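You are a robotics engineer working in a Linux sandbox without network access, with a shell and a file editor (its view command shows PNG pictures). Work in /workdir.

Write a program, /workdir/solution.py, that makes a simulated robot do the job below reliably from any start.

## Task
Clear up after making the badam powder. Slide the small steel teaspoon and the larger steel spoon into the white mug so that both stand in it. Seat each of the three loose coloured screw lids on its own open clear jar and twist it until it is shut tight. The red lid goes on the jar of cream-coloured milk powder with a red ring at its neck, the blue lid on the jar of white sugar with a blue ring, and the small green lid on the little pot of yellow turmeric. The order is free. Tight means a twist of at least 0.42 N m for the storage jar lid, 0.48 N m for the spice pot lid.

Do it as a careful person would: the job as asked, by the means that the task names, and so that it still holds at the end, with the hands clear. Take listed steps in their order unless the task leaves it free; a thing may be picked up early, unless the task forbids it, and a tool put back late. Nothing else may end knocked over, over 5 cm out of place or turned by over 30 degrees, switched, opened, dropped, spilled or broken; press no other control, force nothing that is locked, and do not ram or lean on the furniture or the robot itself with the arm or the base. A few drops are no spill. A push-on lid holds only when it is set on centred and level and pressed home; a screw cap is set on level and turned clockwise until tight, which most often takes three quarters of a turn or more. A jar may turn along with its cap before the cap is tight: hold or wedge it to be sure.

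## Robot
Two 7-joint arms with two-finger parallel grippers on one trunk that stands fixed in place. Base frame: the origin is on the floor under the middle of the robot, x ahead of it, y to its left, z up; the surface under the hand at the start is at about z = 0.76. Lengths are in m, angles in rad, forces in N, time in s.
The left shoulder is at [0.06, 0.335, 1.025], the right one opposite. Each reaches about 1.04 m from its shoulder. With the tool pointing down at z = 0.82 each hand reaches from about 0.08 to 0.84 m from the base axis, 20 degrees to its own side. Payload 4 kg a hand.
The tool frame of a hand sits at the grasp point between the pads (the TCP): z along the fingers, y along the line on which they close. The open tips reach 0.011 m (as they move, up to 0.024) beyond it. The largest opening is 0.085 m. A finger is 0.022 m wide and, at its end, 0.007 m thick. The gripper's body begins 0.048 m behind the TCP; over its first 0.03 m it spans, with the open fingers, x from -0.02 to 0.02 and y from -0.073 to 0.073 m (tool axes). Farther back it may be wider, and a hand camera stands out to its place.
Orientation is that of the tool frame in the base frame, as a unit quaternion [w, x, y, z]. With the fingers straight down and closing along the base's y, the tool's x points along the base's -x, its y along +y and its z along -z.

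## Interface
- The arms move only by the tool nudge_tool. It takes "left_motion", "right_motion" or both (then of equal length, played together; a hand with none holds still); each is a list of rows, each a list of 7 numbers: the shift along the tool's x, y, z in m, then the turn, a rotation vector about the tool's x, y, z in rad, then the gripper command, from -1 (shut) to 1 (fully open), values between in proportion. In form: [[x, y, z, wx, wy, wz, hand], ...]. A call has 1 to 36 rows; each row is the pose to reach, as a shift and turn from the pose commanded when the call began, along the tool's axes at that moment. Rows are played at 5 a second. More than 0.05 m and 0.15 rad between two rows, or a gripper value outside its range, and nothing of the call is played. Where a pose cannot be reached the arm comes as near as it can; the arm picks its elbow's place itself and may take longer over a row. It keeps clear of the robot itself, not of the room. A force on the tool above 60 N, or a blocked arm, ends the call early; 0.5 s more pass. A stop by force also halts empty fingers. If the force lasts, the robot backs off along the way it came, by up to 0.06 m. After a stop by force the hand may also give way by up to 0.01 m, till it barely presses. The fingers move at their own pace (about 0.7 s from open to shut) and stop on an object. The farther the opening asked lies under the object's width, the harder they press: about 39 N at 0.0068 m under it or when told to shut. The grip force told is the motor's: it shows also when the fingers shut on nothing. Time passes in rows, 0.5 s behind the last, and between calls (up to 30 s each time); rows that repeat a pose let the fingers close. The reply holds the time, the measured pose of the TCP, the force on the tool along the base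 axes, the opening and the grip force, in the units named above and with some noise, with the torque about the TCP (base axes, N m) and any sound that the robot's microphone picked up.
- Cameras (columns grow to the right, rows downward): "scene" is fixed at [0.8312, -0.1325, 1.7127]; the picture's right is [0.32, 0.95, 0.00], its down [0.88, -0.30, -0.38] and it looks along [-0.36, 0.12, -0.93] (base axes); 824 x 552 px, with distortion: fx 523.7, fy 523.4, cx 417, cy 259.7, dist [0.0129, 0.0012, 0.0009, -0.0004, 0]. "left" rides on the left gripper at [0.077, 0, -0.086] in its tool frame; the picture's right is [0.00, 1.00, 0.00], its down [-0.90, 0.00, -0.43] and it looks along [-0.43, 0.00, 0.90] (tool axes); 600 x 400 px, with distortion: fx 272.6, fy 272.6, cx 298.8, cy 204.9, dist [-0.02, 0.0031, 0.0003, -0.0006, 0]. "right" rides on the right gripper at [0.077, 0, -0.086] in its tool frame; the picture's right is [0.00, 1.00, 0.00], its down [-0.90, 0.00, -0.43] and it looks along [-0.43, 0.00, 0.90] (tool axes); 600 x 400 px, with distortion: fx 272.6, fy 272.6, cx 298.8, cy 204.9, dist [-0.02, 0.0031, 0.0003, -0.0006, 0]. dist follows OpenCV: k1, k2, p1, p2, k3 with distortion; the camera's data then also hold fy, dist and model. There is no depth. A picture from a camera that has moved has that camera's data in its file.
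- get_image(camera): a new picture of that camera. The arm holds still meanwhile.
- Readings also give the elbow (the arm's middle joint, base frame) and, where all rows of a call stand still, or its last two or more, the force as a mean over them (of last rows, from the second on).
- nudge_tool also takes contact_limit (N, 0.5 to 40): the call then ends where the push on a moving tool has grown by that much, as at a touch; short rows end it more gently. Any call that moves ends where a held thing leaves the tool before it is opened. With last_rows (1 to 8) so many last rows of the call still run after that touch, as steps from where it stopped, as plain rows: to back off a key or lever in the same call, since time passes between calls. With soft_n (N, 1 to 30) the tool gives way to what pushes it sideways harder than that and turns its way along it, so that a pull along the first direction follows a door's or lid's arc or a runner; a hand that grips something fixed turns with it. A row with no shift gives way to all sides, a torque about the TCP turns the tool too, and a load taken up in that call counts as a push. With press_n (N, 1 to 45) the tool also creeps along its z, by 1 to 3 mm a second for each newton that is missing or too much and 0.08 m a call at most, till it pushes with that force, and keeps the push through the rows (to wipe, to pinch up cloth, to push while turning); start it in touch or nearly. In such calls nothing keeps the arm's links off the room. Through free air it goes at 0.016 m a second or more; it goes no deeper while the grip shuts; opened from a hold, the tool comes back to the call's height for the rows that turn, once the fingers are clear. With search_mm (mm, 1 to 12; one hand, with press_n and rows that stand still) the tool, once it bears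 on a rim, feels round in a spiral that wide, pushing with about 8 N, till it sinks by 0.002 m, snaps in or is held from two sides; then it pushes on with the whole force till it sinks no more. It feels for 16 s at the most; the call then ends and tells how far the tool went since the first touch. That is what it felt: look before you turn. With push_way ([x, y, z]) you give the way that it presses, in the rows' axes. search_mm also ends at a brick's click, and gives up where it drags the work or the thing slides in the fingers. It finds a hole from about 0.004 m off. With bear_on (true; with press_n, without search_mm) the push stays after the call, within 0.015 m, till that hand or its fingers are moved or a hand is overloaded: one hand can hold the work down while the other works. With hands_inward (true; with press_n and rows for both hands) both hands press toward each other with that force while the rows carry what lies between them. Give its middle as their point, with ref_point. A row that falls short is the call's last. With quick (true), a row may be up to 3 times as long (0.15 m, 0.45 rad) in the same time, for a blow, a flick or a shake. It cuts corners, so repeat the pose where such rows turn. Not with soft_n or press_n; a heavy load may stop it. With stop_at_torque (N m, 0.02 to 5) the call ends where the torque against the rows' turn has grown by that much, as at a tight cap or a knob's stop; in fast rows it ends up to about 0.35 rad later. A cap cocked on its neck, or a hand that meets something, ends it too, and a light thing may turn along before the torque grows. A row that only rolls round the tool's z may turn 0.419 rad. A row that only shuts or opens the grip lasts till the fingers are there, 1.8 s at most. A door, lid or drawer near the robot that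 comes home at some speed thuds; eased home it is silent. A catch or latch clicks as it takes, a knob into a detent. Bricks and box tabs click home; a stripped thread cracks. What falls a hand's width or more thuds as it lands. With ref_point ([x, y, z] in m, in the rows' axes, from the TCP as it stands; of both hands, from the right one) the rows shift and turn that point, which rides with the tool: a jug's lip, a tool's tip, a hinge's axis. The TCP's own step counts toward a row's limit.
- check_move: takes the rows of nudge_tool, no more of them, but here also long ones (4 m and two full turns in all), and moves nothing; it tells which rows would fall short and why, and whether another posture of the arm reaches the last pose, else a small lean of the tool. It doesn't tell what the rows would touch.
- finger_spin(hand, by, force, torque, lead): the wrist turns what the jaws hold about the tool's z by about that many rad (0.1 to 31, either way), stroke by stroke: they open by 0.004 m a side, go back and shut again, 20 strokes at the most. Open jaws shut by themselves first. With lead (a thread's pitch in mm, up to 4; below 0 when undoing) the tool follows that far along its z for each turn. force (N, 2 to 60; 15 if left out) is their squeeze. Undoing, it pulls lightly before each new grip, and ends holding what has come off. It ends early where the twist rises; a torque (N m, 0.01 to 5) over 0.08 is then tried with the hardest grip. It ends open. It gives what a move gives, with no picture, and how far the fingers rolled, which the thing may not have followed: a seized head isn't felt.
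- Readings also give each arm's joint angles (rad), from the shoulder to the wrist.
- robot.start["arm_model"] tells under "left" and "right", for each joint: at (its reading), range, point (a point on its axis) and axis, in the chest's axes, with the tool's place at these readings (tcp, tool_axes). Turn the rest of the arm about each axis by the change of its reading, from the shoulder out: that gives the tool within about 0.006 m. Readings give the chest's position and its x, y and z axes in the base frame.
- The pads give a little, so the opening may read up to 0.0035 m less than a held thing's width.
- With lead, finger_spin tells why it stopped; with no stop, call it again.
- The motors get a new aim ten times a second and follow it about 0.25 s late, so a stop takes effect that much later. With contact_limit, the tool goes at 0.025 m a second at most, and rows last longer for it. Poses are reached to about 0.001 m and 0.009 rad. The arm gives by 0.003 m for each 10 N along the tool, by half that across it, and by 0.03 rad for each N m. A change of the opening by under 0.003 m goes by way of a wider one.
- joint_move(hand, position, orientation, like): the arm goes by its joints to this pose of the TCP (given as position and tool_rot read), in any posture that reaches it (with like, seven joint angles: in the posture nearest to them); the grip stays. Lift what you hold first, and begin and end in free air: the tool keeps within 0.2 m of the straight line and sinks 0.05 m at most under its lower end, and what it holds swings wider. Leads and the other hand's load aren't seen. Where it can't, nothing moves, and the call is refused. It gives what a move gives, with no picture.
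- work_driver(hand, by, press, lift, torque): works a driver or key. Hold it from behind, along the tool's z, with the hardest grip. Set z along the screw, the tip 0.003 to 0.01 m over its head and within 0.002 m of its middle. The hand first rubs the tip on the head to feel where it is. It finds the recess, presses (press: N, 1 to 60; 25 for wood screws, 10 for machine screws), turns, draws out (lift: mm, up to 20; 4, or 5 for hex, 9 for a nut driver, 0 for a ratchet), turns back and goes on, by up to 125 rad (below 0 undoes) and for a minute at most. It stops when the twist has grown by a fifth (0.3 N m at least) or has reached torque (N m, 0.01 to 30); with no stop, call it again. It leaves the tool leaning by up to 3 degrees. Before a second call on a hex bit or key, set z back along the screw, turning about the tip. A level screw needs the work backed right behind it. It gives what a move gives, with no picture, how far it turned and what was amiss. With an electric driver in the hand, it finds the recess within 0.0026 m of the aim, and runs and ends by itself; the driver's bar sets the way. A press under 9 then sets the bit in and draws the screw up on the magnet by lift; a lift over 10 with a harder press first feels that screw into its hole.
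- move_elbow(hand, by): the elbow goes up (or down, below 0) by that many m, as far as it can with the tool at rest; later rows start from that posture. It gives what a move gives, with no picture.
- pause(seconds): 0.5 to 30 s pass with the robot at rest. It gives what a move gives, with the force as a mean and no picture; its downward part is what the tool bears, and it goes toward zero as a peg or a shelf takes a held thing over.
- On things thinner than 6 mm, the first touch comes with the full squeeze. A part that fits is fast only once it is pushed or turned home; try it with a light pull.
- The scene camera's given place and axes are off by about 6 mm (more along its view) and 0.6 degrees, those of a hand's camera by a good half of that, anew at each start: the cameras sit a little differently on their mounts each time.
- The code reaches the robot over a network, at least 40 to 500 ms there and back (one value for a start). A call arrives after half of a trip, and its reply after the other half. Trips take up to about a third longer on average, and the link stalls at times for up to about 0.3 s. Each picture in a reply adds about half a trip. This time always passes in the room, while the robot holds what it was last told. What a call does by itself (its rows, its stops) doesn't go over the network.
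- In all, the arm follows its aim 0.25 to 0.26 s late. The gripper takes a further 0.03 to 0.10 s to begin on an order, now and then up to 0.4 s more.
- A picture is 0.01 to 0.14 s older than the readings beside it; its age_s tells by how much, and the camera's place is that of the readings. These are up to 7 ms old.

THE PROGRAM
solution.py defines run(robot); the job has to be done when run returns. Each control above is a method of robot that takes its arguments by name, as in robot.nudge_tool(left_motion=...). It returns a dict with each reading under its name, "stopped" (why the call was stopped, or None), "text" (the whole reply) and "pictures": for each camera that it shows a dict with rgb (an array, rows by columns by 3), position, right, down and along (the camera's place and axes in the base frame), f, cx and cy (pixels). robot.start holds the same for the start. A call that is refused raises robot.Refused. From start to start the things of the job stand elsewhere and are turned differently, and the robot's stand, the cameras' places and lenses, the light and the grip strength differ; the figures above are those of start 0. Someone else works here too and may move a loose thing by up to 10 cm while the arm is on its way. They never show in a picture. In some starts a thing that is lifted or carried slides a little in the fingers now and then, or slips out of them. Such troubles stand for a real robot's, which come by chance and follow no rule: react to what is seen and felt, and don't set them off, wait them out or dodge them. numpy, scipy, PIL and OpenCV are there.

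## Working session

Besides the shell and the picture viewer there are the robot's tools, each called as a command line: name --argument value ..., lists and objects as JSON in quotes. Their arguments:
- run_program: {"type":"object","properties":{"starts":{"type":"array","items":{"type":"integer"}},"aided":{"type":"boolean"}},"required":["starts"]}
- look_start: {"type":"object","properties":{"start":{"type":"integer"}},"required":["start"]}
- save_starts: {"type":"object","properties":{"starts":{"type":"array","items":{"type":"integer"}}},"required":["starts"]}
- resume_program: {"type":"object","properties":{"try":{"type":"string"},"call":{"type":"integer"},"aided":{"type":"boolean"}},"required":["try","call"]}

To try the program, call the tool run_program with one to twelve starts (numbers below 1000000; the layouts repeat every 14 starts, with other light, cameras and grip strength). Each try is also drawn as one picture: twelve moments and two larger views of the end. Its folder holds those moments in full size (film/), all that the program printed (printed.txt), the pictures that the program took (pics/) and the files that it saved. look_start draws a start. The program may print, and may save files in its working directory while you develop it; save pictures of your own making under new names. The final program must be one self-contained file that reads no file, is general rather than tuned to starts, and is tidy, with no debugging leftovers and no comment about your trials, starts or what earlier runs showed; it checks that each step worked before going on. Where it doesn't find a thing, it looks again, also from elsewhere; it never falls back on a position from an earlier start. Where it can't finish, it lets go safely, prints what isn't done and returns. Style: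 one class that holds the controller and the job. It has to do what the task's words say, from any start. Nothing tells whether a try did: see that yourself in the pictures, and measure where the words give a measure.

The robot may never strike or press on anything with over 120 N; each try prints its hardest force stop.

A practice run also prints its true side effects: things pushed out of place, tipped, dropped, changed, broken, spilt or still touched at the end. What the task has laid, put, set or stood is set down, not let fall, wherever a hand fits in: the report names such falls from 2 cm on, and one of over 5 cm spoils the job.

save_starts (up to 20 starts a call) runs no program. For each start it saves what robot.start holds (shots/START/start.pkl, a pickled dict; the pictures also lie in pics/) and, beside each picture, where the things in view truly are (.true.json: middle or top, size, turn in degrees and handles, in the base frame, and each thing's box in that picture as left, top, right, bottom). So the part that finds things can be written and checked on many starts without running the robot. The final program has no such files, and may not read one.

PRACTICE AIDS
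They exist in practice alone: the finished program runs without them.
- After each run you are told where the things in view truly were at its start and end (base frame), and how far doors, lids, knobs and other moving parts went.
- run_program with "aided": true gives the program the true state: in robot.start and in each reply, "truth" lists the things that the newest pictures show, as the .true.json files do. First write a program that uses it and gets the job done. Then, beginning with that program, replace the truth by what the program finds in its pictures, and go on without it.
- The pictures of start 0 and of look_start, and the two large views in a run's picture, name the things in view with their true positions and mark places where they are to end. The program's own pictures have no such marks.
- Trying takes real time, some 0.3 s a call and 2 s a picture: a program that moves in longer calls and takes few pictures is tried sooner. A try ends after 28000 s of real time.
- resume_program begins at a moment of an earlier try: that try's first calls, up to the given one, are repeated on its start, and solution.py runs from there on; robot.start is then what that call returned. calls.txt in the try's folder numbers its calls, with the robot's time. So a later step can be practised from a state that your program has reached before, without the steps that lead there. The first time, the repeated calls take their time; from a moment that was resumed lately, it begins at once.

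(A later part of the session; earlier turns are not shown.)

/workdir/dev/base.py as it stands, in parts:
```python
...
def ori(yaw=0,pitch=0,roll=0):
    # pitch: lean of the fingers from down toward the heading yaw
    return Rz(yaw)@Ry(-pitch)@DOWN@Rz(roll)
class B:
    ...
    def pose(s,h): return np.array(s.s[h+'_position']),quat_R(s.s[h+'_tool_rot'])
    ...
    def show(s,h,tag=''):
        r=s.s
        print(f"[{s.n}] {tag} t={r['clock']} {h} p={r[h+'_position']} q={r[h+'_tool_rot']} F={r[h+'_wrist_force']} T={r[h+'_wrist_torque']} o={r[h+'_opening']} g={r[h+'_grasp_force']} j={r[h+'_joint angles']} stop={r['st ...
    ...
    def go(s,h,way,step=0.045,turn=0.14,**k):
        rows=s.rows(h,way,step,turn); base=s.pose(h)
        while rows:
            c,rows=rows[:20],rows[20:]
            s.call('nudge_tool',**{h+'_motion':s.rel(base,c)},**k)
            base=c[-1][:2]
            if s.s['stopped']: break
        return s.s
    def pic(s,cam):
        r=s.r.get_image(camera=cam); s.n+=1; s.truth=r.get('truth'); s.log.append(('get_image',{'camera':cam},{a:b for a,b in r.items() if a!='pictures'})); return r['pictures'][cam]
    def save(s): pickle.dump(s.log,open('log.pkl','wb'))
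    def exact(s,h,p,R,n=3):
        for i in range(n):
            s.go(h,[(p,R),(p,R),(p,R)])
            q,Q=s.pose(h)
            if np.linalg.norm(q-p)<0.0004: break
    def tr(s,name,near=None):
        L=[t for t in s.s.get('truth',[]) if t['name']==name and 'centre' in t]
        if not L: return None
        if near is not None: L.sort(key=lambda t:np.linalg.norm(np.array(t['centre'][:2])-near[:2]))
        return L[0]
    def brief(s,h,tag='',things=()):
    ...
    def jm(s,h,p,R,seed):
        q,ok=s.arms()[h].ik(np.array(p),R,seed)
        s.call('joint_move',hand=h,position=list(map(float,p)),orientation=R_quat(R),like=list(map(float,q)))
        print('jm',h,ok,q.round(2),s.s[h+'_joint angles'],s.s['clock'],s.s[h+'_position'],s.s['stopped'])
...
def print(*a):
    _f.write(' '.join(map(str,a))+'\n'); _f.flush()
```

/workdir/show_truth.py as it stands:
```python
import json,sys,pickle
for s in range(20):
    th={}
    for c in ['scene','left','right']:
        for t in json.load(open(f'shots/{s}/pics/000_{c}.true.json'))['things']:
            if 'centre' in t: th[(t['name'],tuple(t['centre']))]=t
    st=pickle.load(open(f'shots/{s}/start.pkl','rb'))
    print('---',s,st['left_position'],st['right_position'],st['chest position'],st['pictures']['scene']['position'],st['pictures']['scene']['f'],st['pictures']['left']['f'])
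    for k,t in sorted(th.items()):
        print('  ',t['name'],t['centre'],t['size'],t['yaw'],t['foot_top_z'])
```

View /tmp/m.png

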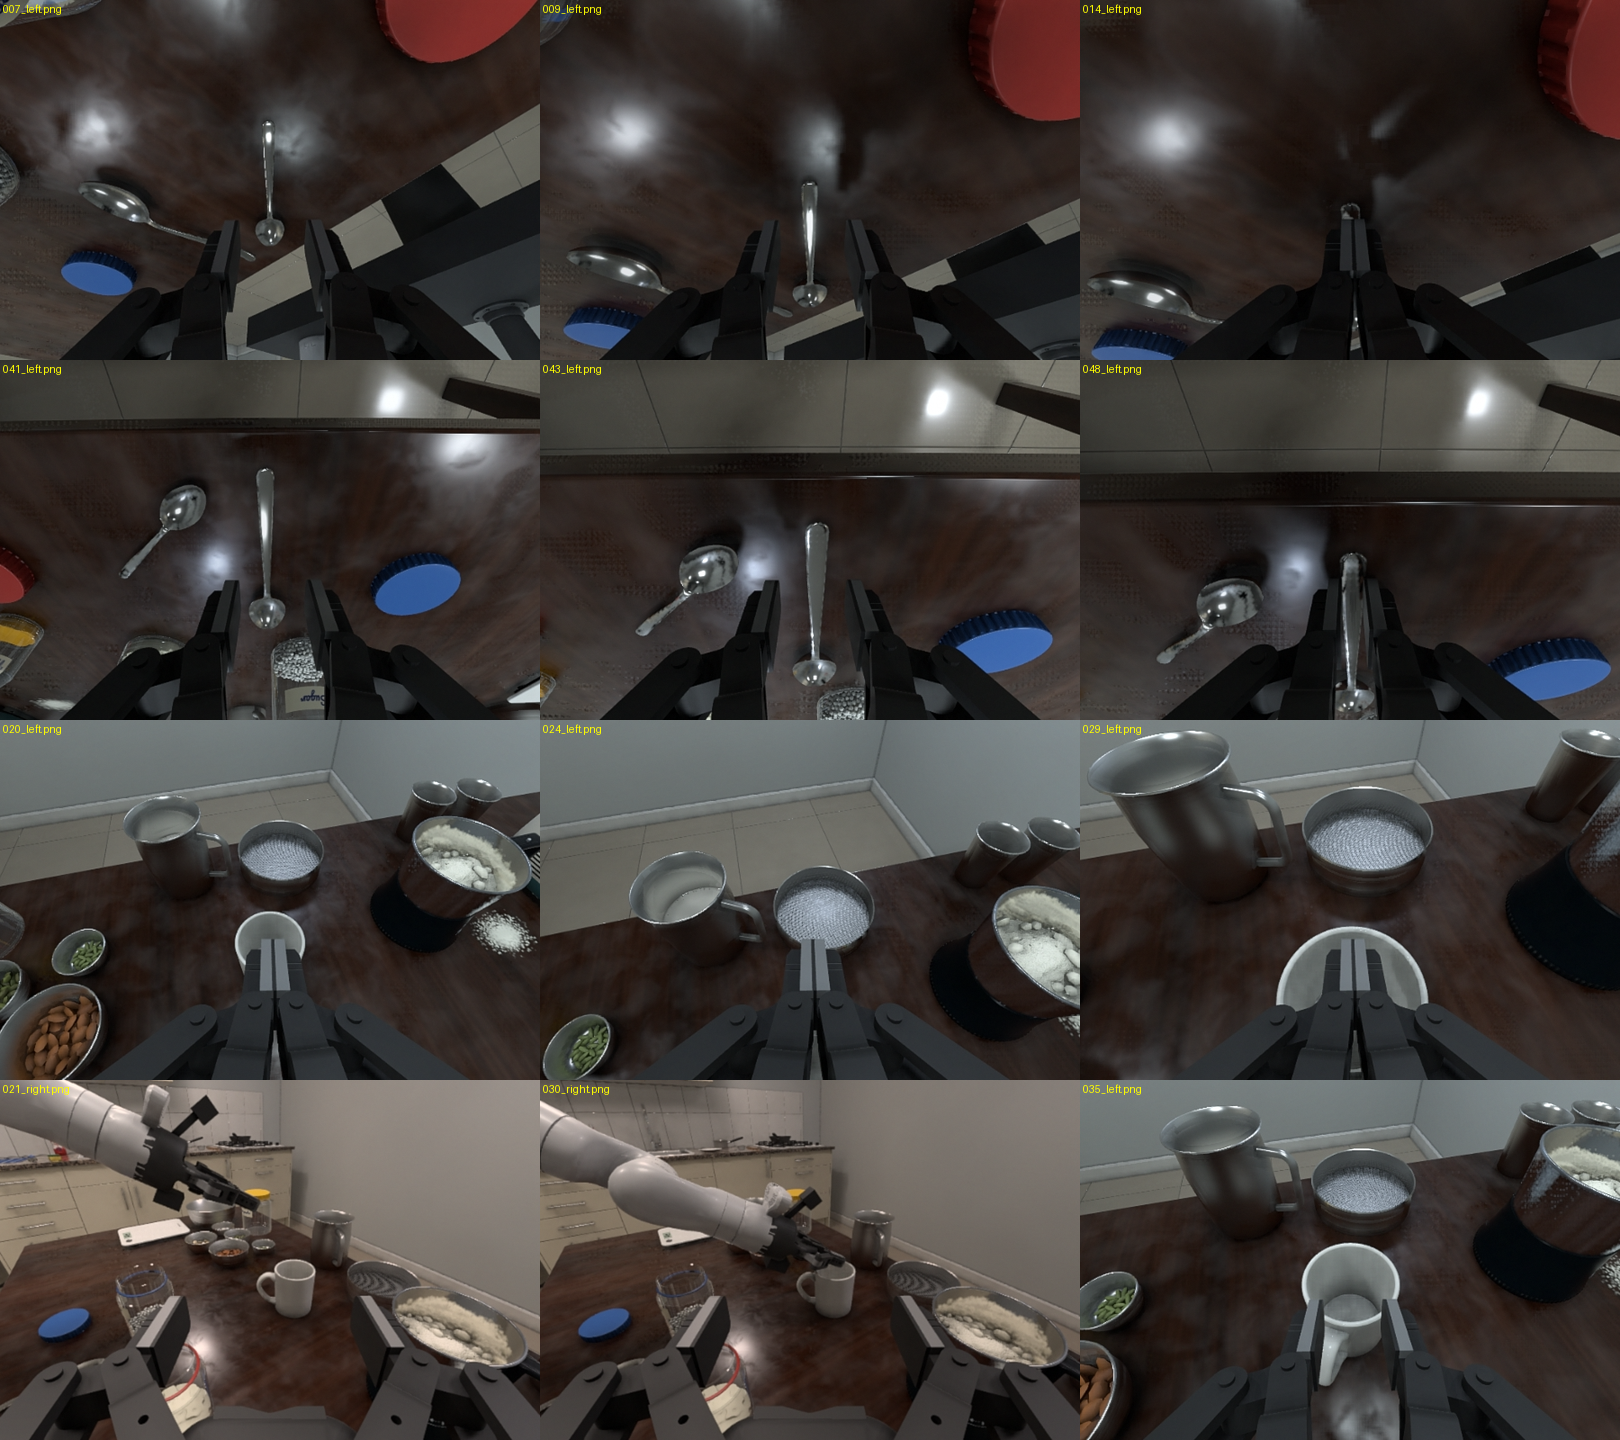

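```bash
cd /workdir; cat > dev/e8.py <<'E'
def run(robot):
    b=B(robot); h='left'; o='right'
    b.jm(o,[0.45,-0.25,1.05],ori(1.0,0,np.pi),[0.,0.5,0,1.4,0,1.2,-0.8])
    b.go(o,[([0.52,-0.05,0.97],ori(1.3,1.3,np.pi))]); b.show(o)
    b.pic('scene')
    for name,Ln,back,lam in [('spoon',0.189,0.03,0),('spoon',0.189,0.05,0),('spoon',0.189,0.045,0.2),('teaspoon',0.14,0.02,0),('teaspoon',0.14,0.03,0),('teaspoon',0.14,0.025,0.2)]:
        b.go(h,[(None,None)])
        t=b.tr(name); c=t['centre'][:2]; th=[(name,c)]
        print('=====',name,back,lam)
        a=np.radians(t['yaw']); d=np.array([np.cos(a),np.sin(a),0])
        G=np.array([*c,0.76])-d*(Ln/2-back)
        R=ori(a,lam)
        P=G+[0,0,0.011*np.sin(abs(lam))]-R[:,2]*0.0235
        b.go(h,[(P+[0,0,0.15],R,-0.3),(P+[0,0,0.02],R)])
        b.exact(h,P+[0,0,0.008],R,2)
        b.go(h,[(P-[0,0,0.01],R)],contact_limit=2); b.brief(h,'touch',th); print(P)
        b.go(h,[(None,None,-1)]); b.brief(h,'shut',th)
        p=b.pose(h)[0]
        b.go(h,[(p+[0,0,0.02],R)],step=0.005); b.brief(h,'lift',th)
        if b.s['stopped']: b.go(h,[(P+[0,0,0.15],R,-0.3)]); continue
        Q=np.array([0.52,0.12,0.97])
        b.go(h,[(P+[0,0,0.17],R),(Q,ori(0,lam))]); b.brief(h,'shown',th)
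        b.pic(o); b.pic(h)
        if b.s['stopped']: continue
        b.go(h,[(P+[0,0,0.17],R),(P+[0,0,0.03],R)]); b.brief(h,'down',th)
        b.go(h,[(P+[0,0,0.002],R)],contact_limit=3); b.brief(h,'down',th)
        b.go(h,[(None,None,-0.3)]); b.go(h,[(P+[0,0,0.15],R,-0.3)]); b.pic(h)
    b.save()
E
cat dev/kin.py dev/base.py dev/e8.py > solution.py
```

```text
(no output)
```

run_program --starts '[4]' --aided true

```text
start 4: the program ran to its end; ended at 138 s after 99 calls; force stops 0; side effects: none; picture: runs/012_start4/film.png
truly, at the start (base frame, m): teaspoon middle [0.467, 0.057, 0.767], turned 133.0 degrees; mug top [0.94, 0.107, 0.767], turned 147.0 degrees; spoon middle [0.5, 0.15, 0.769], turned 0.0 degrees; storage jar middle [0.67, 0.0, 0.821], turned -90.0 degrees; storage jar middle [0.68, 0.2, 0.821], turned -90.0 degrees; spice pot middle [0.604, -0.156, 0.804], turned -129.0 degrees; storage jar lid middle [0.5, -0.12, 0.767], turned -90.0 degrees; spice pot lid middle [0.55, -0.27, 0.767], turned -90.0 degrees; storage jar lid middle [0.53, 0.3, 0.767], turned -90.0 degrees; big grinder jar lid middle [0.721, -0.346, 0.78], turned -70.0 degrees
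truly, at the end (base frame, m): teaspoon middle [0.461, 0.048, 0.767], turned 148.0 degrees; mug top [0.94, 0.107, 0.767], turned 147.0 degrees; spoon middle [0.503, 0.219, 0.769], turned 20.0 degrees; storage jar middle [0.67, 0.0, 0.821], turned -90.0 degrees; storage jar middle [0.68, 0.2, 0.821], turned -90.0 degrees; spice pot middle [0.604, -0.156, 0.804], turned -129.0 degrees; storage jar lid middle [0.5, -0.12, 0.767], turned -90.0 degrees; spice pot lid middle [0.55, -0.27, 0.767], turned -90.0 degrees; storage jar lid middle [0.53, 0.3, 0.767], turned -90.0 degrees; big grinder jar lid middle [0.721, -0.346, 0.78], turned -70.0 degrees
```

```bash
cd /workdir; cat runs/012*/dbg.txt | cut -c1-220; ls runs/012*/pics/*.png | xargs -n1 basename | tr '\n' ' '
```

```text
jm right True [-0.13  0.25 -0.43  1.58  0.11  1.33  0.69] [-0.091, 0.25, -0.374, 1.576, 0.093, 1.337, 0.707] 6.0 [0.4501, -0.2505, 1.0498] None
[2]  t=8.6 right p=[0.5215, -0.0489, 0.9708] q=[-0.367, 0.632, 0.484, 0.482] F=[0.0, 0.9, 0.5] T=[-0.02, 0.02, -0.02] o=0.0853 g=0.0 j=[-0.773, 1.283, -1.339, 2.051, -0.775, 0.105, 2.217] stop=None
===== spoon 0.03 0
[8] touch t=15.1 p=[0.436, 0.1493, 0.7833] yaw=0 F=[0.2, -0.1, 0.4] T=[0.01, 0.0, 0.0] o=0.03 g=0.1 j7=1.993 | [0.504, 0.221, 0.769] y16.0 t17 STOP stopped in row 1 (left hand): the force on the tool changed by as much
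[0.4355 0.15   0.7835]
[9] shut t=16.1 p=[0.436, 0.1503, 0.7838] yaw=0 F=[0.1, 0.3, 3.1] T=[0.01, -0.03, 0.03] o=0.0002 g=25.7 j7=1.993 | [0.504, 0.221, 0.769] y16.0 t17
[10] lift t=17.7 p=[0.4371, 0.1511, 0.8044] yaw=-0 F=[-0.5, 0.0, -1.0] T=[0.0, -0.01, -0.01] o=0.0002 g=25.5 j7=2.039 | [0.504, 0.221, 0.769] y16.0 t17
[11] shown t=19.6 p=[0.5184, 0.1207, 0.97] yaw=-0 F=[0.0, 0.9, 0.1] T=[0.04, 0.05, 0.0] o=0.0002 g=25.5 j7=2.292 | [0.504, 0.221, 0.769] y16.0 t17
[14] down t=21.8 p=[0.4395, 0.1464, 0.8133] yaw=0 F=[-1.0, 0.6, -0.1] T=[-0.01, 0.01, 0.0] o=0.0002 g=25.5 j7=2.039 | [0.504, 0.221, 0.769] y16.0 t17
[15] down t=23.5 p=[0.4341, 0.1497, 0.786] yaw=0 F=[0.2, -1.2, 0.5] T=[0.0, 0.03, 0.0] o=0.0002 g=25.0 j7=1.986 | [0.504, 0.221, 0.769] y16.0 t17
===== spoon 0.05 0
[23] touch t=32.1 p=[0.461, 0.2098, 0.7836] yaw=16 F=[-0.2, 0.3, 0.9] T=[0.0, 0.04, 0.01] o=0.0301 g=0.0 j7=1.913 | [0.504, 0.221, 0.769] y16.0 t17 STOP stopped in row 1 (left hand): the force on the tool changed by as m
[0.4612 0.2087 0.7835]
[24] shut t=33.3 p=[0.4612, 0.2094, 0.7843] yaw=16 F=[-0.7, 0.9, 3.6] T=[-0.01, 0.01, 0.02] o=0.0112 g=32.9 j7=1.913 | [0.504, 0.222, 0.769] y17.0 t18
[25] lift t=34.9 p=[0.4605, 0.2108, 0.8018] yaw=16 F=[0.4, 0.1, -0.3] T=[0.01, 0.06, 0.01] o=0.0112 g=32.8 j7=1.943 | [0.503, 0.223, 0.786] y17.0 t18
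[26] shown t=36.9 p=[0.522, 0.1167, 0.9688] yaw=0 F=[-0.1, 0.0, -1.2] T=[0.03, 0.07, -0.05] o=0.0112 g=32.5 j7=2.285 | [0.566, 0.117, 0.953] y2.0 t18
[29] down t=39.0 p=[0.4593, 0.2123, 0.8157] yaw=16 F=[-1.0, -0.1, -0.6] T=[0.0, 0.05, 0.01] o=0.0112 g=32.9 j7=1.962 | [0.502, 0.225, 0.8] y18.0 t18
[30] down t=40.8 p=[0.4622, 0.2067, 0.7849] yaw=16 F=[-0.8, -0.6, 0.3] T=[0.0, 0.03, -0.02] o=0.0112 g=33.5 j7=1.916 | [0.504, 0.219, 0.769] y18.0 t18
===== spoon 0.045 0.2
[38] touch t=49.3 p=[0.453, 0.2034, 0.7853] yaw=18 F=[-1.7, 1.0, 1.5] T=[-0.02, 0.0, -0.02] o=0.029 g=0.0 j7=1.468 | [0.504, 0.219, 0.769] y18.0 t17 STOP stopped in row 1 (left hand): the force on the tool changed by as 
[0.4525 0.2023 0.7852]
[39] shut t=50.5 p=[0.4532, 0.203, 0.7861] yaw=18 F=[0.8, -1.3, 2.6] T=[-0.04, -0.03, -0.01] o=0.0117 g=32.3 j7=1.47 | [0.505, 0.219, 0.769] y19.0 t17
[40] lift t=52.1 p=[0.453, 0.2059, 0.8059] yaw=18 F=[-0.3, -0.8, -0.5] T=[0.0, 0.02, -0.01] o=0.0117 g=33.2 j7=1.531 | [0.504, 0.222, 0.789] y19.0 t16
[41] shown t=54.2 p=[0.5203, 0.1213, 0.9709] yaw=0 F=[0.1, -0.3, 0.2] T=[-0.04, 0.05, 0.0] o=0.0117 g=33.3 j7=2.171 | [0.574, 0.122, 0.954] y1.0 t17
[44] down t=56.5 p=[0.4545, 0.2001, 0.8157] yaw=18 F=[-0.1, -0.2, -0.5] T=[0.0, 0.01, 0.0] o=0.0117 g=32.6 j7=1.581 | [0.506, 0.217, 0.798] y19.0 t17
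[45] down t=58.6 p=[0.4518, 0.2019, 0.7863] yaw=18 F=[-0.8, -0.7, 0.8] T=[-0.01, -0.02, -0.01] o=0.0117 g=32.8 j7=1.463 | [0.503, 0.219, 0.769] y20.0 t18 STOP stopped in row 1 (left hand): the force on the tool changed b
===== teaspoon 0.02 0
[53] touch t=70.0 p=[0.501, 0.021, 0.7837] yaw=133 F=[0.5, 0.4, 0.6] T=[0.01, -0.01, -0.03] o=0.0302 g=0.1 j7=0.003 | [0.467, 0.057, 0.767] y133.0 t0 STOP stopped in row 1 (left hand): the force on the tool changed by as
[0.5011 0.0204 0.7835]
[54] shut t=71.2 p=[0.5011, 0.0209, 0.7845] yaw=133 F=[-0.5, -1.0, 2.0] T=[-0.01, 0.01, 0.0] o=0.0093 g=32.9 j7=0.003 | [0.467, 0.057, 0.767] y133.0 t3
[55] lift t=72.8 p=[0.5007, 0.02, 0.803] yaw=133 F=[0.2, -0.1, -0.7] T=[-0.03, 0.02, -0.02] o=0.0093 g=32.8 j7=0.007 | [0.467, 0.056, 0.786] y133.0 t3
[57] shown t=78.1 p=[0.5202, 0.1216, 0.9703] yaw=-0 F=[0.5, 0.7, 0.0] T=[-0.03, 0.04, -0.01] o=0.0093 g=33.0 j7=2.3 | [0.57, 0.121, 0.953] y0.0 t3
[61] down t=83.7 p=[0.4993, 0.0215, 0.8133] yaw=133 F=[-0.5, 0.4, 0.3] T=[-0.01, -0.02, 0.01] o=0.0093 g=32.8 j7=0.021 | [0.466, 0.058, 0.796] y133.0 t4
[62] down t=85.5 p=[0.5018, 0.0217, 0.7859] yaw=133 F=[0.1, 0.1, 0.3] T=[-0.01, 0.06, 0.0] o=0.0093 g=33.2 j7=0.017 | [0.468, 0.058, 0.769] y133.0 t4
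===== teaspoon 0.03 0
[70] touch t=93.8 p=[0.4957, 0.029, 0.7834] yaw=133 F=[0.3, 0.2, 0.8] T=[0.02, 0.02, 0.01] o=0.03 g=0.4 j7=0.0 | [0.468, 0.058, 0.767] y133.0 t5 STOP stopped in row 1 (left hand): the force on the tool changed by as much
[0.4953 0.0287 0.7835]
[71] shut t=95.0 p=[0.4961, 0.0284, 0.7859] yaw=133 F=[0.2, -0.4, 4.5] T=[-0.07, -0.07, -0.02] o=0.0079 g=32.8 j7=0.0 | [0.467, 0.057, 0.767] y138.0 t19
[72] lift t=96.7 p=[0.4954, 0.0291, 0.8035] yaw=133 F=[0.3, -0.1, -1.2] T=[-0.03, 0.0, 0.03] o=0.0029 g=27.3 j7=0.016 | [0.466, 0.057, 0.786] y142.0 t93
[74] shown t=102.2 p=[0.5187, 0.1196, 0.9703] yaw=-0 F=[-0.4, -1.1, 0.1] T=[0.05, 0.0, -0.03] o=0.0029 g=27.4 j7=2.29 | [0.56, 0.122, 0.952] y9.0 t92
[78] down t=107.9 p=[0.4931, 0.028, 0.8125] yaw=133 F=[0.2, -0.2, 0.2] T=[-0.02, -0.02, -0.01] o=0.0029 g=28.0 j7=0.01 | [0.463, 0.056, 0.794] y143.0 t91
[79] down t=109.8 p=[0.4972, 0.0287, 0.7886] yaw=133 F=[0.2, 0.6, 1.3] T=[0.0, 0.0, 0.02] o=0.0029 g=27.9 j7=0.016 | [0.467, 0.057, 0.77] y142.0 t91 STOP stopped in row 1 (left hand): the force on the tool changed by as 
===== teaspoon 0.025 0.2
[87] touch t=118.8 p=[0.5091, 0.0239, 0.8028] yaw=149 F=[-0.5, 1.6, 0.5] T=[-0.1, 0.04, 0.02] o=0.03 g=0.0 j7=-0.148 | [0.461, 0.048, 0.767] y148.0 t0 STOP stopped in row 1 (left hand): the force on the tool changed by a
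[0.5031 0.0217 0.7852]
[88] shut t=119.9 p=[0.5089, 0.0239, 0.8027] yaw=149 F=[-0.1, 0.5, 0.9] T=[-0.02, -0.02, 0.02] o=0.0 g=26.6 j7=-0.148 | [0.461, 0.048, 0.767] y148.0 t0 {'stops so far': 1}
[89] lift t=121.5 p=[0.5086, 0.024, 0.8224] yaw=148 F=[0.4, -0.1, -0.2] T=[-0.02, 0.02, 0.0] o=0.0 g=27.2 j7=-0.141 | [0.461, 0.048, 0.767] y148.0 t0 {'stops so far': 1}
[91] shown t=127.1 p=[0.5212, 0.1199, 0.9698] yaw=-0 F=[-0.2, 0.1, 0.5] T=[-0.03, -0.01, 0.01] o=0.0 g=26.8 j7=2.213 | [0.461, 0.048, 0.767] y148.0 t0 {'stops so far': 1}
[95] down t=133.2 p=[0.5037, 0.0227, 0.8172] yaw=148 F=[0.1, -0.4, 0.0] T=[0.02, -0.02, 0.0] o=0.0 g=26.7 j7=-0.14 | [0.461, 0.048, 0.767] y148.0 t0 {'stops so far': 1}
[96] down t=134.8 p=[0.5036, 0.0207, 0.8036] yaw=148 F=[0.4, 0.4, 0.6] T=[-0.1, -0.03, 0.06] o=0.0 g=26.4 j7=-0.147 | [0.461, 0.048, 0.767] y148.0 t0 STOP stopped in row 1 (left hand): the force on the tool changed by as
000_left.png 000_right.png 000_scene.png 004_scene.png 015_right.png 016_left.png 022_left.png 032_right.png 033_left.png 039_left.png 050_right.png 051_left.png 058_left.png 071_right.png 072_left.png 079_left.png 092_right.png 093_left.png 100_left.png 113_right.png 114_left.png 121_left.png 
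```

```bash
cd /workdir && ls && ls dev runs && cat dev/kin.py dev/base.py dev/cam.py dev/mont.py
```

```text
dev
pics
runs
shots
show_truth.py
solution.py
start0
dev:
base.py
cam.py
e1.py
e2.py
e3.py
e4.py
e5.py
e6.py
e7.py
e8.py
kin.py
mont.py

runs:
002_start0
003_start0
004_start3
005_start3
006_start3
007_start3
008_start3
009_start3
010_start17
010_start3
010_start31
011_start4
012_start4
import numpy as np
def rotm(a,t):
    K=np.array([[0,-a[2],a[1]],[a[2],0,-a[0]],[-a[1],a[0],0]]); return np.eye(3)+np.sin(t)*K+(1-np.cos(t))*K@K
class Arm:
    def __init__(s,m,chest):
        s.at=np.array(m['at']); s.lim=np.array(m['range']); s.pt=np.array(m['point'])+chest; s.ax=np.array(m['axis']); s.ax/=np.linalg.norm(s.ax,axis=1)[:,None]
        s.tcp=np.array(m['tcp'])+chest; s.R=np.array(m['tool_axes']).T
    def fk(s,q):
        R=np.eye(3); t=np.zeros(3); P=[];A=[]
        for i in range(7):
            P.append(R@s.pt[i]+t); A.append(R@s.ax[i])
            M=rotm(s.ax[i],q[i]-s.at[i]); t=t+R@(s.pt[i]-M@s.pt[i]); R=R@M
        return R@s.tcp+t,R@s.R,np.array(P),np.array(A)
    def ik(s,p,R,q,it=80,margin=0.03):
        from scipy.spatial.transform import Rotation as Rot
        q=np.array(q,float)
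        for k in range(it):
            x,Q,P,A=s.fk(q)
            e=np.r_[p-x,0.3*Rot.from_matrix(R@Q.T).as_rotvec()]
            if np.linalg.norm(e)<2e-4: return q,True
            J=np.vstack([np.cross(A,x-P).T,0.3*A.T])
            free=np.ones(7,bool)
            for _ in range(3):
                Jf=J*free; dq=Jf.T@np.linalg.solve(Jf@Jf.T+1e-4*np.eye(6),e)
                bad=((q<=s.lim[:,0]+margin)&(dq<0))|((q>=s.lim[:,1]-margin)&(dq>0))
                if not bad.any(): break
                free&=~bad
            dq*=min(1,0.3/max(1e-9,np.abs(dq).max()))
            q=np.clip(q+dq,s.lim[:,0]+margin,s.lim[:,1]-margin)
        return q,False
import numpy as np, cv2, pickle, time
from scipy.spatial.transform import Rotation as Rot, Slerp
np.set_printoptions(precision=4, suppress=True, linewidth=170)
def quat_R(q): return Rot.from_quat([q[1],q[2],q[3],q[0]]).as_matrix()
def R_quat(R):
    q=Rot.from_matrix(R).as_quat(); return [float(q[3]),float(q[0]),float(q[1]),float(q[2])]
def Rz(a): return Rot.from_rotvec([0,0,a]).as_matrix()
def Ry(a): return Rot.from_rotvec([0,a,0]).as_matrix()
def Rx(a): return Rot.from_rotvec([a,0,0]).as_matrix()
DOWN=np.diag([-1.,1,-1])
def ori(yaw=0,pitch=0,roll=0):
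    # pitch: lean of the fingers from down toward the heading yaw
    return Rz(yaw)@Ry(-pitch)@DOWN@Rz(roll)
class B:
    def __init__(s,robot):
        s.r=robot; s.s=robot.start; s.grip={'left':1.0,'right':1.0}; s.n=0; s.log=[]
    def pose(s,h): return np.array(s.s[h+'_position']),quat_R(s.s[h+'_tool_rot'])
    def call(s,name,**k):
        t=time.time(); s.s=getattr(s.r,name)(**k); s.n+=1
        s.log.append((name,{a:b for a,b in k.items() if 'motion' not in a},{a:b for a,b in s.s.items() if a!='pictures'}))
        return s.s
    def show(s,h,tag=''):
        r=s.s
        print(f"[{s.n}] {tag} t={r['clock']} {h} p={r[h+'_position']} q={r[h+'_tool_rot']} F={r[h+'_wrist_force']} T={r[h+'_wrist_torque']} o={r[h+'_opening']} g={r[h+'_grasp_force']} j={r[h+'_joint angles']} stop={r['stopped']}")
    def rows(s,h,way,step=0.045,turn=0.14):
        p0,R0=s.pose(h); p,R=p0,R0; out=[]
        for w in way:
            p1=p if w[0] is None else np.array(w[0],float); R1=R if w[1] is None else w[1]
            if len(w)>2 and w[2] is not None: s.grip[h]=w[2]
            rv=Rot.from_matrix(R.T@R1).as_rotvec()
            n=max(1,int(np.ceil(max(np.linalg.norm(p1-p)/step,np.linalg.norm(rv)/turn))))
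            for i in range(1,n+1):
                out.append((p+(p1-p)*i/n,R@Rot.from_rotvec(rv*i/n).as_matrix(),s.grip[h]))
            p,R=p1,R1
        return out
    def rel(s,base,rows):
        p0,R0=base
        return [[*map(float,R0.T@(p-p0)),*map(float,Rot.from_matrix(R0.T@R).as_rotvec()),float(g)] for p,R,g in rows]
    def go(s,h,way,step=0.045,turn=0.14,**k):
        rows=s.rows(h,way,step,turn); base=s.pose(h)
        while rows:
            c,rows=rows[:20],rows[20:]
            s.call('nudge_tool',**{h+'_motion':s.rel(base,c)},**k)
            base=c[-1][:2]
            if s.s['stopped']: break
        return s.s
    def pic(s,cam):
        r=s.r.get_image(camera=cam); s.n+=1; s.truth=r.get('truth'); s.log.append(('get_image',{'camera':cam},{a:b for a,b in r.items() if a!='pictures'})); return r['pictures'][cam]
    def save(s): pickle.dump(s.log,open('log.pkl','wb'))
    def exact(s,h,p,R,n=3):
        for i in range(n):
            s.go(h,[(p,R),(p,R),(p,R)])
            q,Q=s.pose(h)
            if np.linalg.norm(q-p)<0.0004: break
    def tr(s,name,near=None):
        L=[t for t in s.s.get('truth',[]) if t['name']==name and 'centre' in t]
        if not L: return None
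        if near is not None: L.sort(key=lambda t:np.linalg.norm(np.array(t['centre'][:2])-near[:2]))
        return L[0]
    def brief(s,h,tag='',things=()):
        r=s.s; p,R=s.pose(h)
        yaw=np.degrees(np.arctan2(-R[1,0],-R[0,0]))
        out=f"[{s.n}] {tag} t={r['clock']} p={r[h+'_position']} yaw={yaw:.0f} F={r[h+'_wrist_force']} T={r[h+'_wrist_torque']} o={r[h+'_opening']} g={r[h+'_grasp_force']} j7={r[h+'_joint angles'][6]}"
        for n,near in things:
            t=s.tr(n,np.array(near))
            if t: out+=f" | {t['centre']} y{t['yaw']} t{t['tilt']}"
        if r['stopped']: out+=' STOP '+r['stopped'][:70]
        known=['stopped','text','clock','truth','pictures']
        ex={k:v for k,v in r.items() if k not in known and not k.startswith(('left_','right_','chest','left joints','right joints','stopped'))}
        if ex: out+=' '+str(ex)
        print(out)
    def arms(s):
        if not hasattr(s,'A'): s.A={h:Arm(s.r.start['arm_model'][h],np.array(s.r.start['chest position'])) for h in ['left','right']}
        return s.A
    def jm(s,h,p,R,seed):
        q,ok=s.arms()[h].ik(np.array(p),R,seed)
        s.call('joint_move',hand=h,position=list(map(float,p)),orientation=R_quat(R),like=list(map(float,q)))
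        print('jm',h,ok,q.round(2),s.s[h+'_joint angles'],s.s['clock'],s.s[h+'_position'],s.s['stopped'])
_f=open('dbg.txt','w')
def print(*a):
    _f.write(' '.join(map(str,a))+'\n'); _f.flush()
import numpy as np, cv2, json
from PIL import Image
np.set_printoptions(precision=4, suppress=True, linewidth=170)
def load(f):
    c=json.load(open(f.replace('.png','.json')))
    for k in ['position','right','down','along','dist']: c[k]=np.array(c[k],float)
    c['rgb']=np.array(Image.open(f).convert('RGB')); return c
def proj(c,P):
    P=np.asarray(P,float); d=P-c['position']
    z=d@c['along']; x=d@c['right']/z; y=d@c['down']/z
    k1,k2,p1,p2,k3=c['dist']; r2=x*x+y*y; s=1+k1*r2+k2*r2*r2+k3*r2**3
    xd=x*s+2*p1*x*y+p2*(r2+2*x*x); yd=y*s+p1*(r2+2*y*y)+2*p2*x*y
    return np.stack([c['f']*xd+c['cx'],c['fy']*yd+c['cy']],-1)
def ray(c,uv):
    K=np.array([[c['f'],0,c['cx']],[0,c['fy'],c['cy']],[0,0,1]])
    n=cv2.undistortPoints(np.asarray(uv,float).reshape(-1,1,2),K,c['dist']).reshape(-1,2)
    return n[:,:1]*c['right']+n[:,1:]*c['down']+c['along']
def plane(c,uv,z):
    r=ray(c,uv); return c['position']+r*((z-c['position'][2])/r[:,2:3])
import sys
from PIL import Image, ImageDraw
def mont(out,files,cols=2,scale=1.0):
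    ims=[Image.open(f).convert('RGB') for f in files]
    w=int(max(i.width for i in ims)*scale); h=int(max(i.height for i in ims)*scale)
    rows=(len(ims)+cols-1)//cols
    M=Image.new('RGB',(w*cols,h*rows))
    for k,(i,f) in enumerate(zip(ims,files)):
        i=i.resize((int(i.width*scale),int(i.height*scale)),Image.LANCZOS)
        ImageDraw.Draw(i).text((3,3),f.split('/')[-1],fill=(255,255,0))
        M.paste(i,((k%cols)*w,(k//cols)*h))
    M.save(out)
if __name__=='__main__':
    mont('/tmp/m.png',sys.argv[3:],int(sys.argv[1]),float(sys.argv[2]))
```

```bash
cd /workdir && cat dev/e8.py && cat shots/0/pics/000_scene.true.json | head -150 && cat dev/show_truth.py
```

```text
def run(robot):
    b=B(robot); h='left'; o='right'
    b.jm(o,[0.45,-0.25,1.05],ori(1.0,0,np.pi),[0.,0.5,0,1.4,0,1.2,-0.8])
    b.go(o,[([0.52,-0.05,0.97],ori(1.3,1.3,np.pi))]); b.show(o)
    b.pic('scene')
    for name,Ln,back,lam in [('spoon',0.189,0.03,0),('spoon',0.189,0.05,0),('spoon',0.189,0.045,0.2),('teaspoon',0.14,0.02,0),('teaspoon',0.14,0.03,0),('teaspoon',0.14,0.025,0.2)]:
        b.go(h,[(None,None)])
        t=b.tr(name); c=t['centre'][:2]; th=[(name,c)]
        print('=====',name,back,lam)
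        a=np.radians(t['yaw']); d=np.array([np.cos(a),np.sin(a),0])
        G=np.array([*c,0.76])-d*(Ln/2-back)
        R=ori(a,lam)
        P=G+[0,0,0.011*np.sin(abs(lam))]-R[:,2]*0.0235
        b.go(h,[(P+[0,0,0.15],R,-0.3),(P+[0,0,0.02],R)])
        b.exact(h,P+[0,0,0.008],R,2)
        b.go(h,[(P-[0,0,0.01],R)],contact_limit=2); b.brief(h,'touch',th); print(P)
        b.go(h,[(None,None,-1)]); b.brief(h,'shut',th)
        p=b.pose(h)[0]
        b.go(h,[(p+[0,0,0.02],R)],step=0.005); b.brief(h,'lift',th)
        if b.s['stopped']: b.go(h,[(P+[0,0,0.15],R,-0.3)]); continue
        Q=np.array([0.52,0.12,0.97])
        b.go(h,[(P+[0,0,0.17],R),(Q,ori(0,lam))]); b.brief(h,'shown',th)
        b.pic(o); b.pic(h)
        if b.s['stopped']: continue
        b.go(h,[(P+[0,0,0.17],R),(P+[0,0,0.03],R)]); b.brief(h,'down',th)
        b.go(h,[(P+[0,0,0.002],R)],contact_limit=3); b.brief(h,'down',th)
        b.go(h,[(None,None,-0.3)]); b.go(h,[(P+[0,0,0.15],R,-0.3)]); b.pic(h)
    b.save()
{"time_s": 0.0, "things": [{"name": "teaspoon", "centre": [0.587, -0.018, 0.767], "size": [0.14, 0.029, 0.014], "yaw": -85.0, "tilt": 0, "foot_top_z": [0.76, 0.774], "handles": [[0.585, 0.001, 0.767]], "box": [397, 297, 465, 330]}, {"name": "mug", "top": [0.878, 0.071, 0.767], "size": [0.051, 0.051], "yaw": 170.0}, {"name": "spoon", "centre": [0.484, 0.117, 0.769], "size": [0.189, 0.039, 0.018], "yaw": -168.0, "tilt": 0, "foot_top_z": [0.76, 0.778], "handles": [[0.51, 0.123, 0.768]], "box": [451, 205, 508, 284]}, {"name": "storage jar", "centre": [0.67, 0.0, 0.821], "size": [0.09, 0.09, 0.123], "yaw": -90.0, "tilt": 0, "foot_top_z": [0.76, 0.883], "box": [431, 314, 487, 377]}, {"name": "storage jar", "centre": [0.68, 0.2, 0.821], "size": [0.09, 0.09, 0.123], "yaw": -90.0, "tilt": 0, "foot_top_z":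 [0.76, 0.883], "box": [535, 283, 600, 346]}, {"name": "spice pot", "centre": [0.645, -0.185, 0.804], "size": [0.056, 0.056, 0.088], "yaw": 155.0, "tilt": 0, "foot_top_z": [0.76, 0.848], "box": [335, 349, 370, 387]}, {"name": "storage jar lid", "centre": [0.5, -0.12, 0.767], "size": [0.082, 0.081, 0.015], "yaw": -90.0, "tilt": 0, "foot_top_z": [0.76, 0.775], "box": [344, 266, 388, 309]}, {"name": "spice pot lid", "centre": [0.55, -0.27, 0.767], "size": [0.05, 0.05, 0.015], "yaw": -90.0, "tilt": 0, "foot_top_z": [0.76, 0.775], "box": [281, 323, 310, 351]}, {"name": "storage jar lid", "centre": [0.53, 0.3, 0.767], "size": [0.082, 0.081, 0.015], "yaw": -90.0, "tilt": 0, "foot_top_z": [0.76, 0.775], "box": [552, 217, 595, 257]}, {"name": "big grinder jar lid", "centre": [0.721, -0.346, 0.78], "size": [0.17, 0.136, 0.04], "yaw": -70.0, "tilt": 0, "foot_top_z": [0.76, 0.8], "handles": [[0.715, -0.33, 0.789]], "box": [227, 397, 323, 485]}, {"name": "mug", "centre": [0.86, 0.074, 0.807], "size": [0.116, 0.078, 0.095], "yaw": 170.0, "tilt": 0, "foot_top_z": [0.76, 0.855], "handles": [[0.808, 0.083, 0.815]], "box": [516, 404, 577, 481]}]}cat: dev/show_truth.py: No such file or directory
```

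View /workdir/start0/pics/000_scene.png

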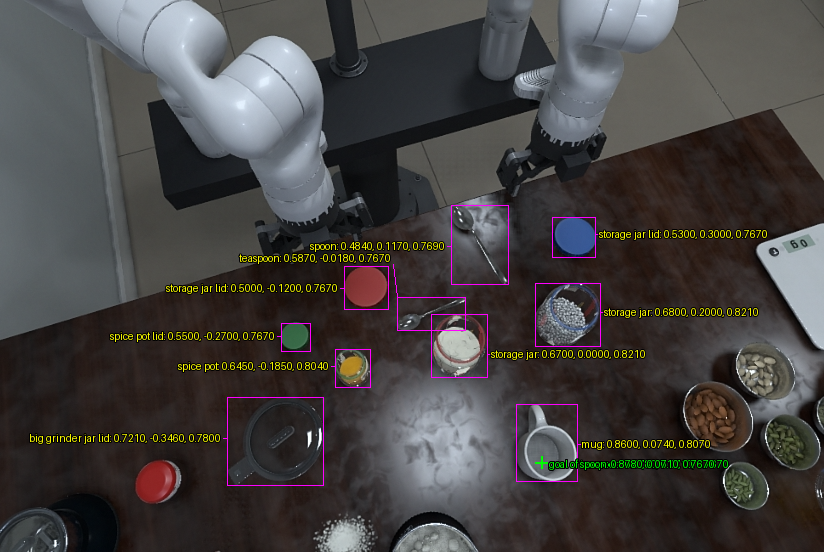

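```bash
cd /workdir && python3 dev/mont.py 2 1.0 runs/012_start4/pics/{032,050,071,092}_right.png runs/012_start4/pics/{033,071}_left.png 2>/dev/null || ls runs/012_start4/pics; python3 dev/mont.py 2 1.0 runs/012_start4/pics/{032,050,071,092}_right.png runs/012_start4/pics/{033,072}_left.png; cp /tmp/m.png /tmp/m1.png; python3 dev/mont.py 3 0.62 shots/{1,2,3,4,5,6,7,8,9}/pics/000_scene.png
```

```text
000_left.json
000_left.png
000_right.json
000_right.png
000_scene.json
000_scene.png
004_scene.json
004_scene.png
015_right.json
015_right.png
016_left.json
016_left.png
022_left.json
022_left.png
032_right.json
032_right.png
033_left.json
033_left.png
039_left.json
039_left.png
050_right.json
050_right.png
051_left.json
051_left.png
058_left.json
058_left.png
071_right.json
071_right.png
072_left.json
072_left.png
079_left.json
079_left.png
092_right.json
092_right.png
093_left.json
093_left.png
100_left.json
100_left.png
113_right.json
113_right.png
114_left.json
114_left.png
121_left.json
121_left.png
```

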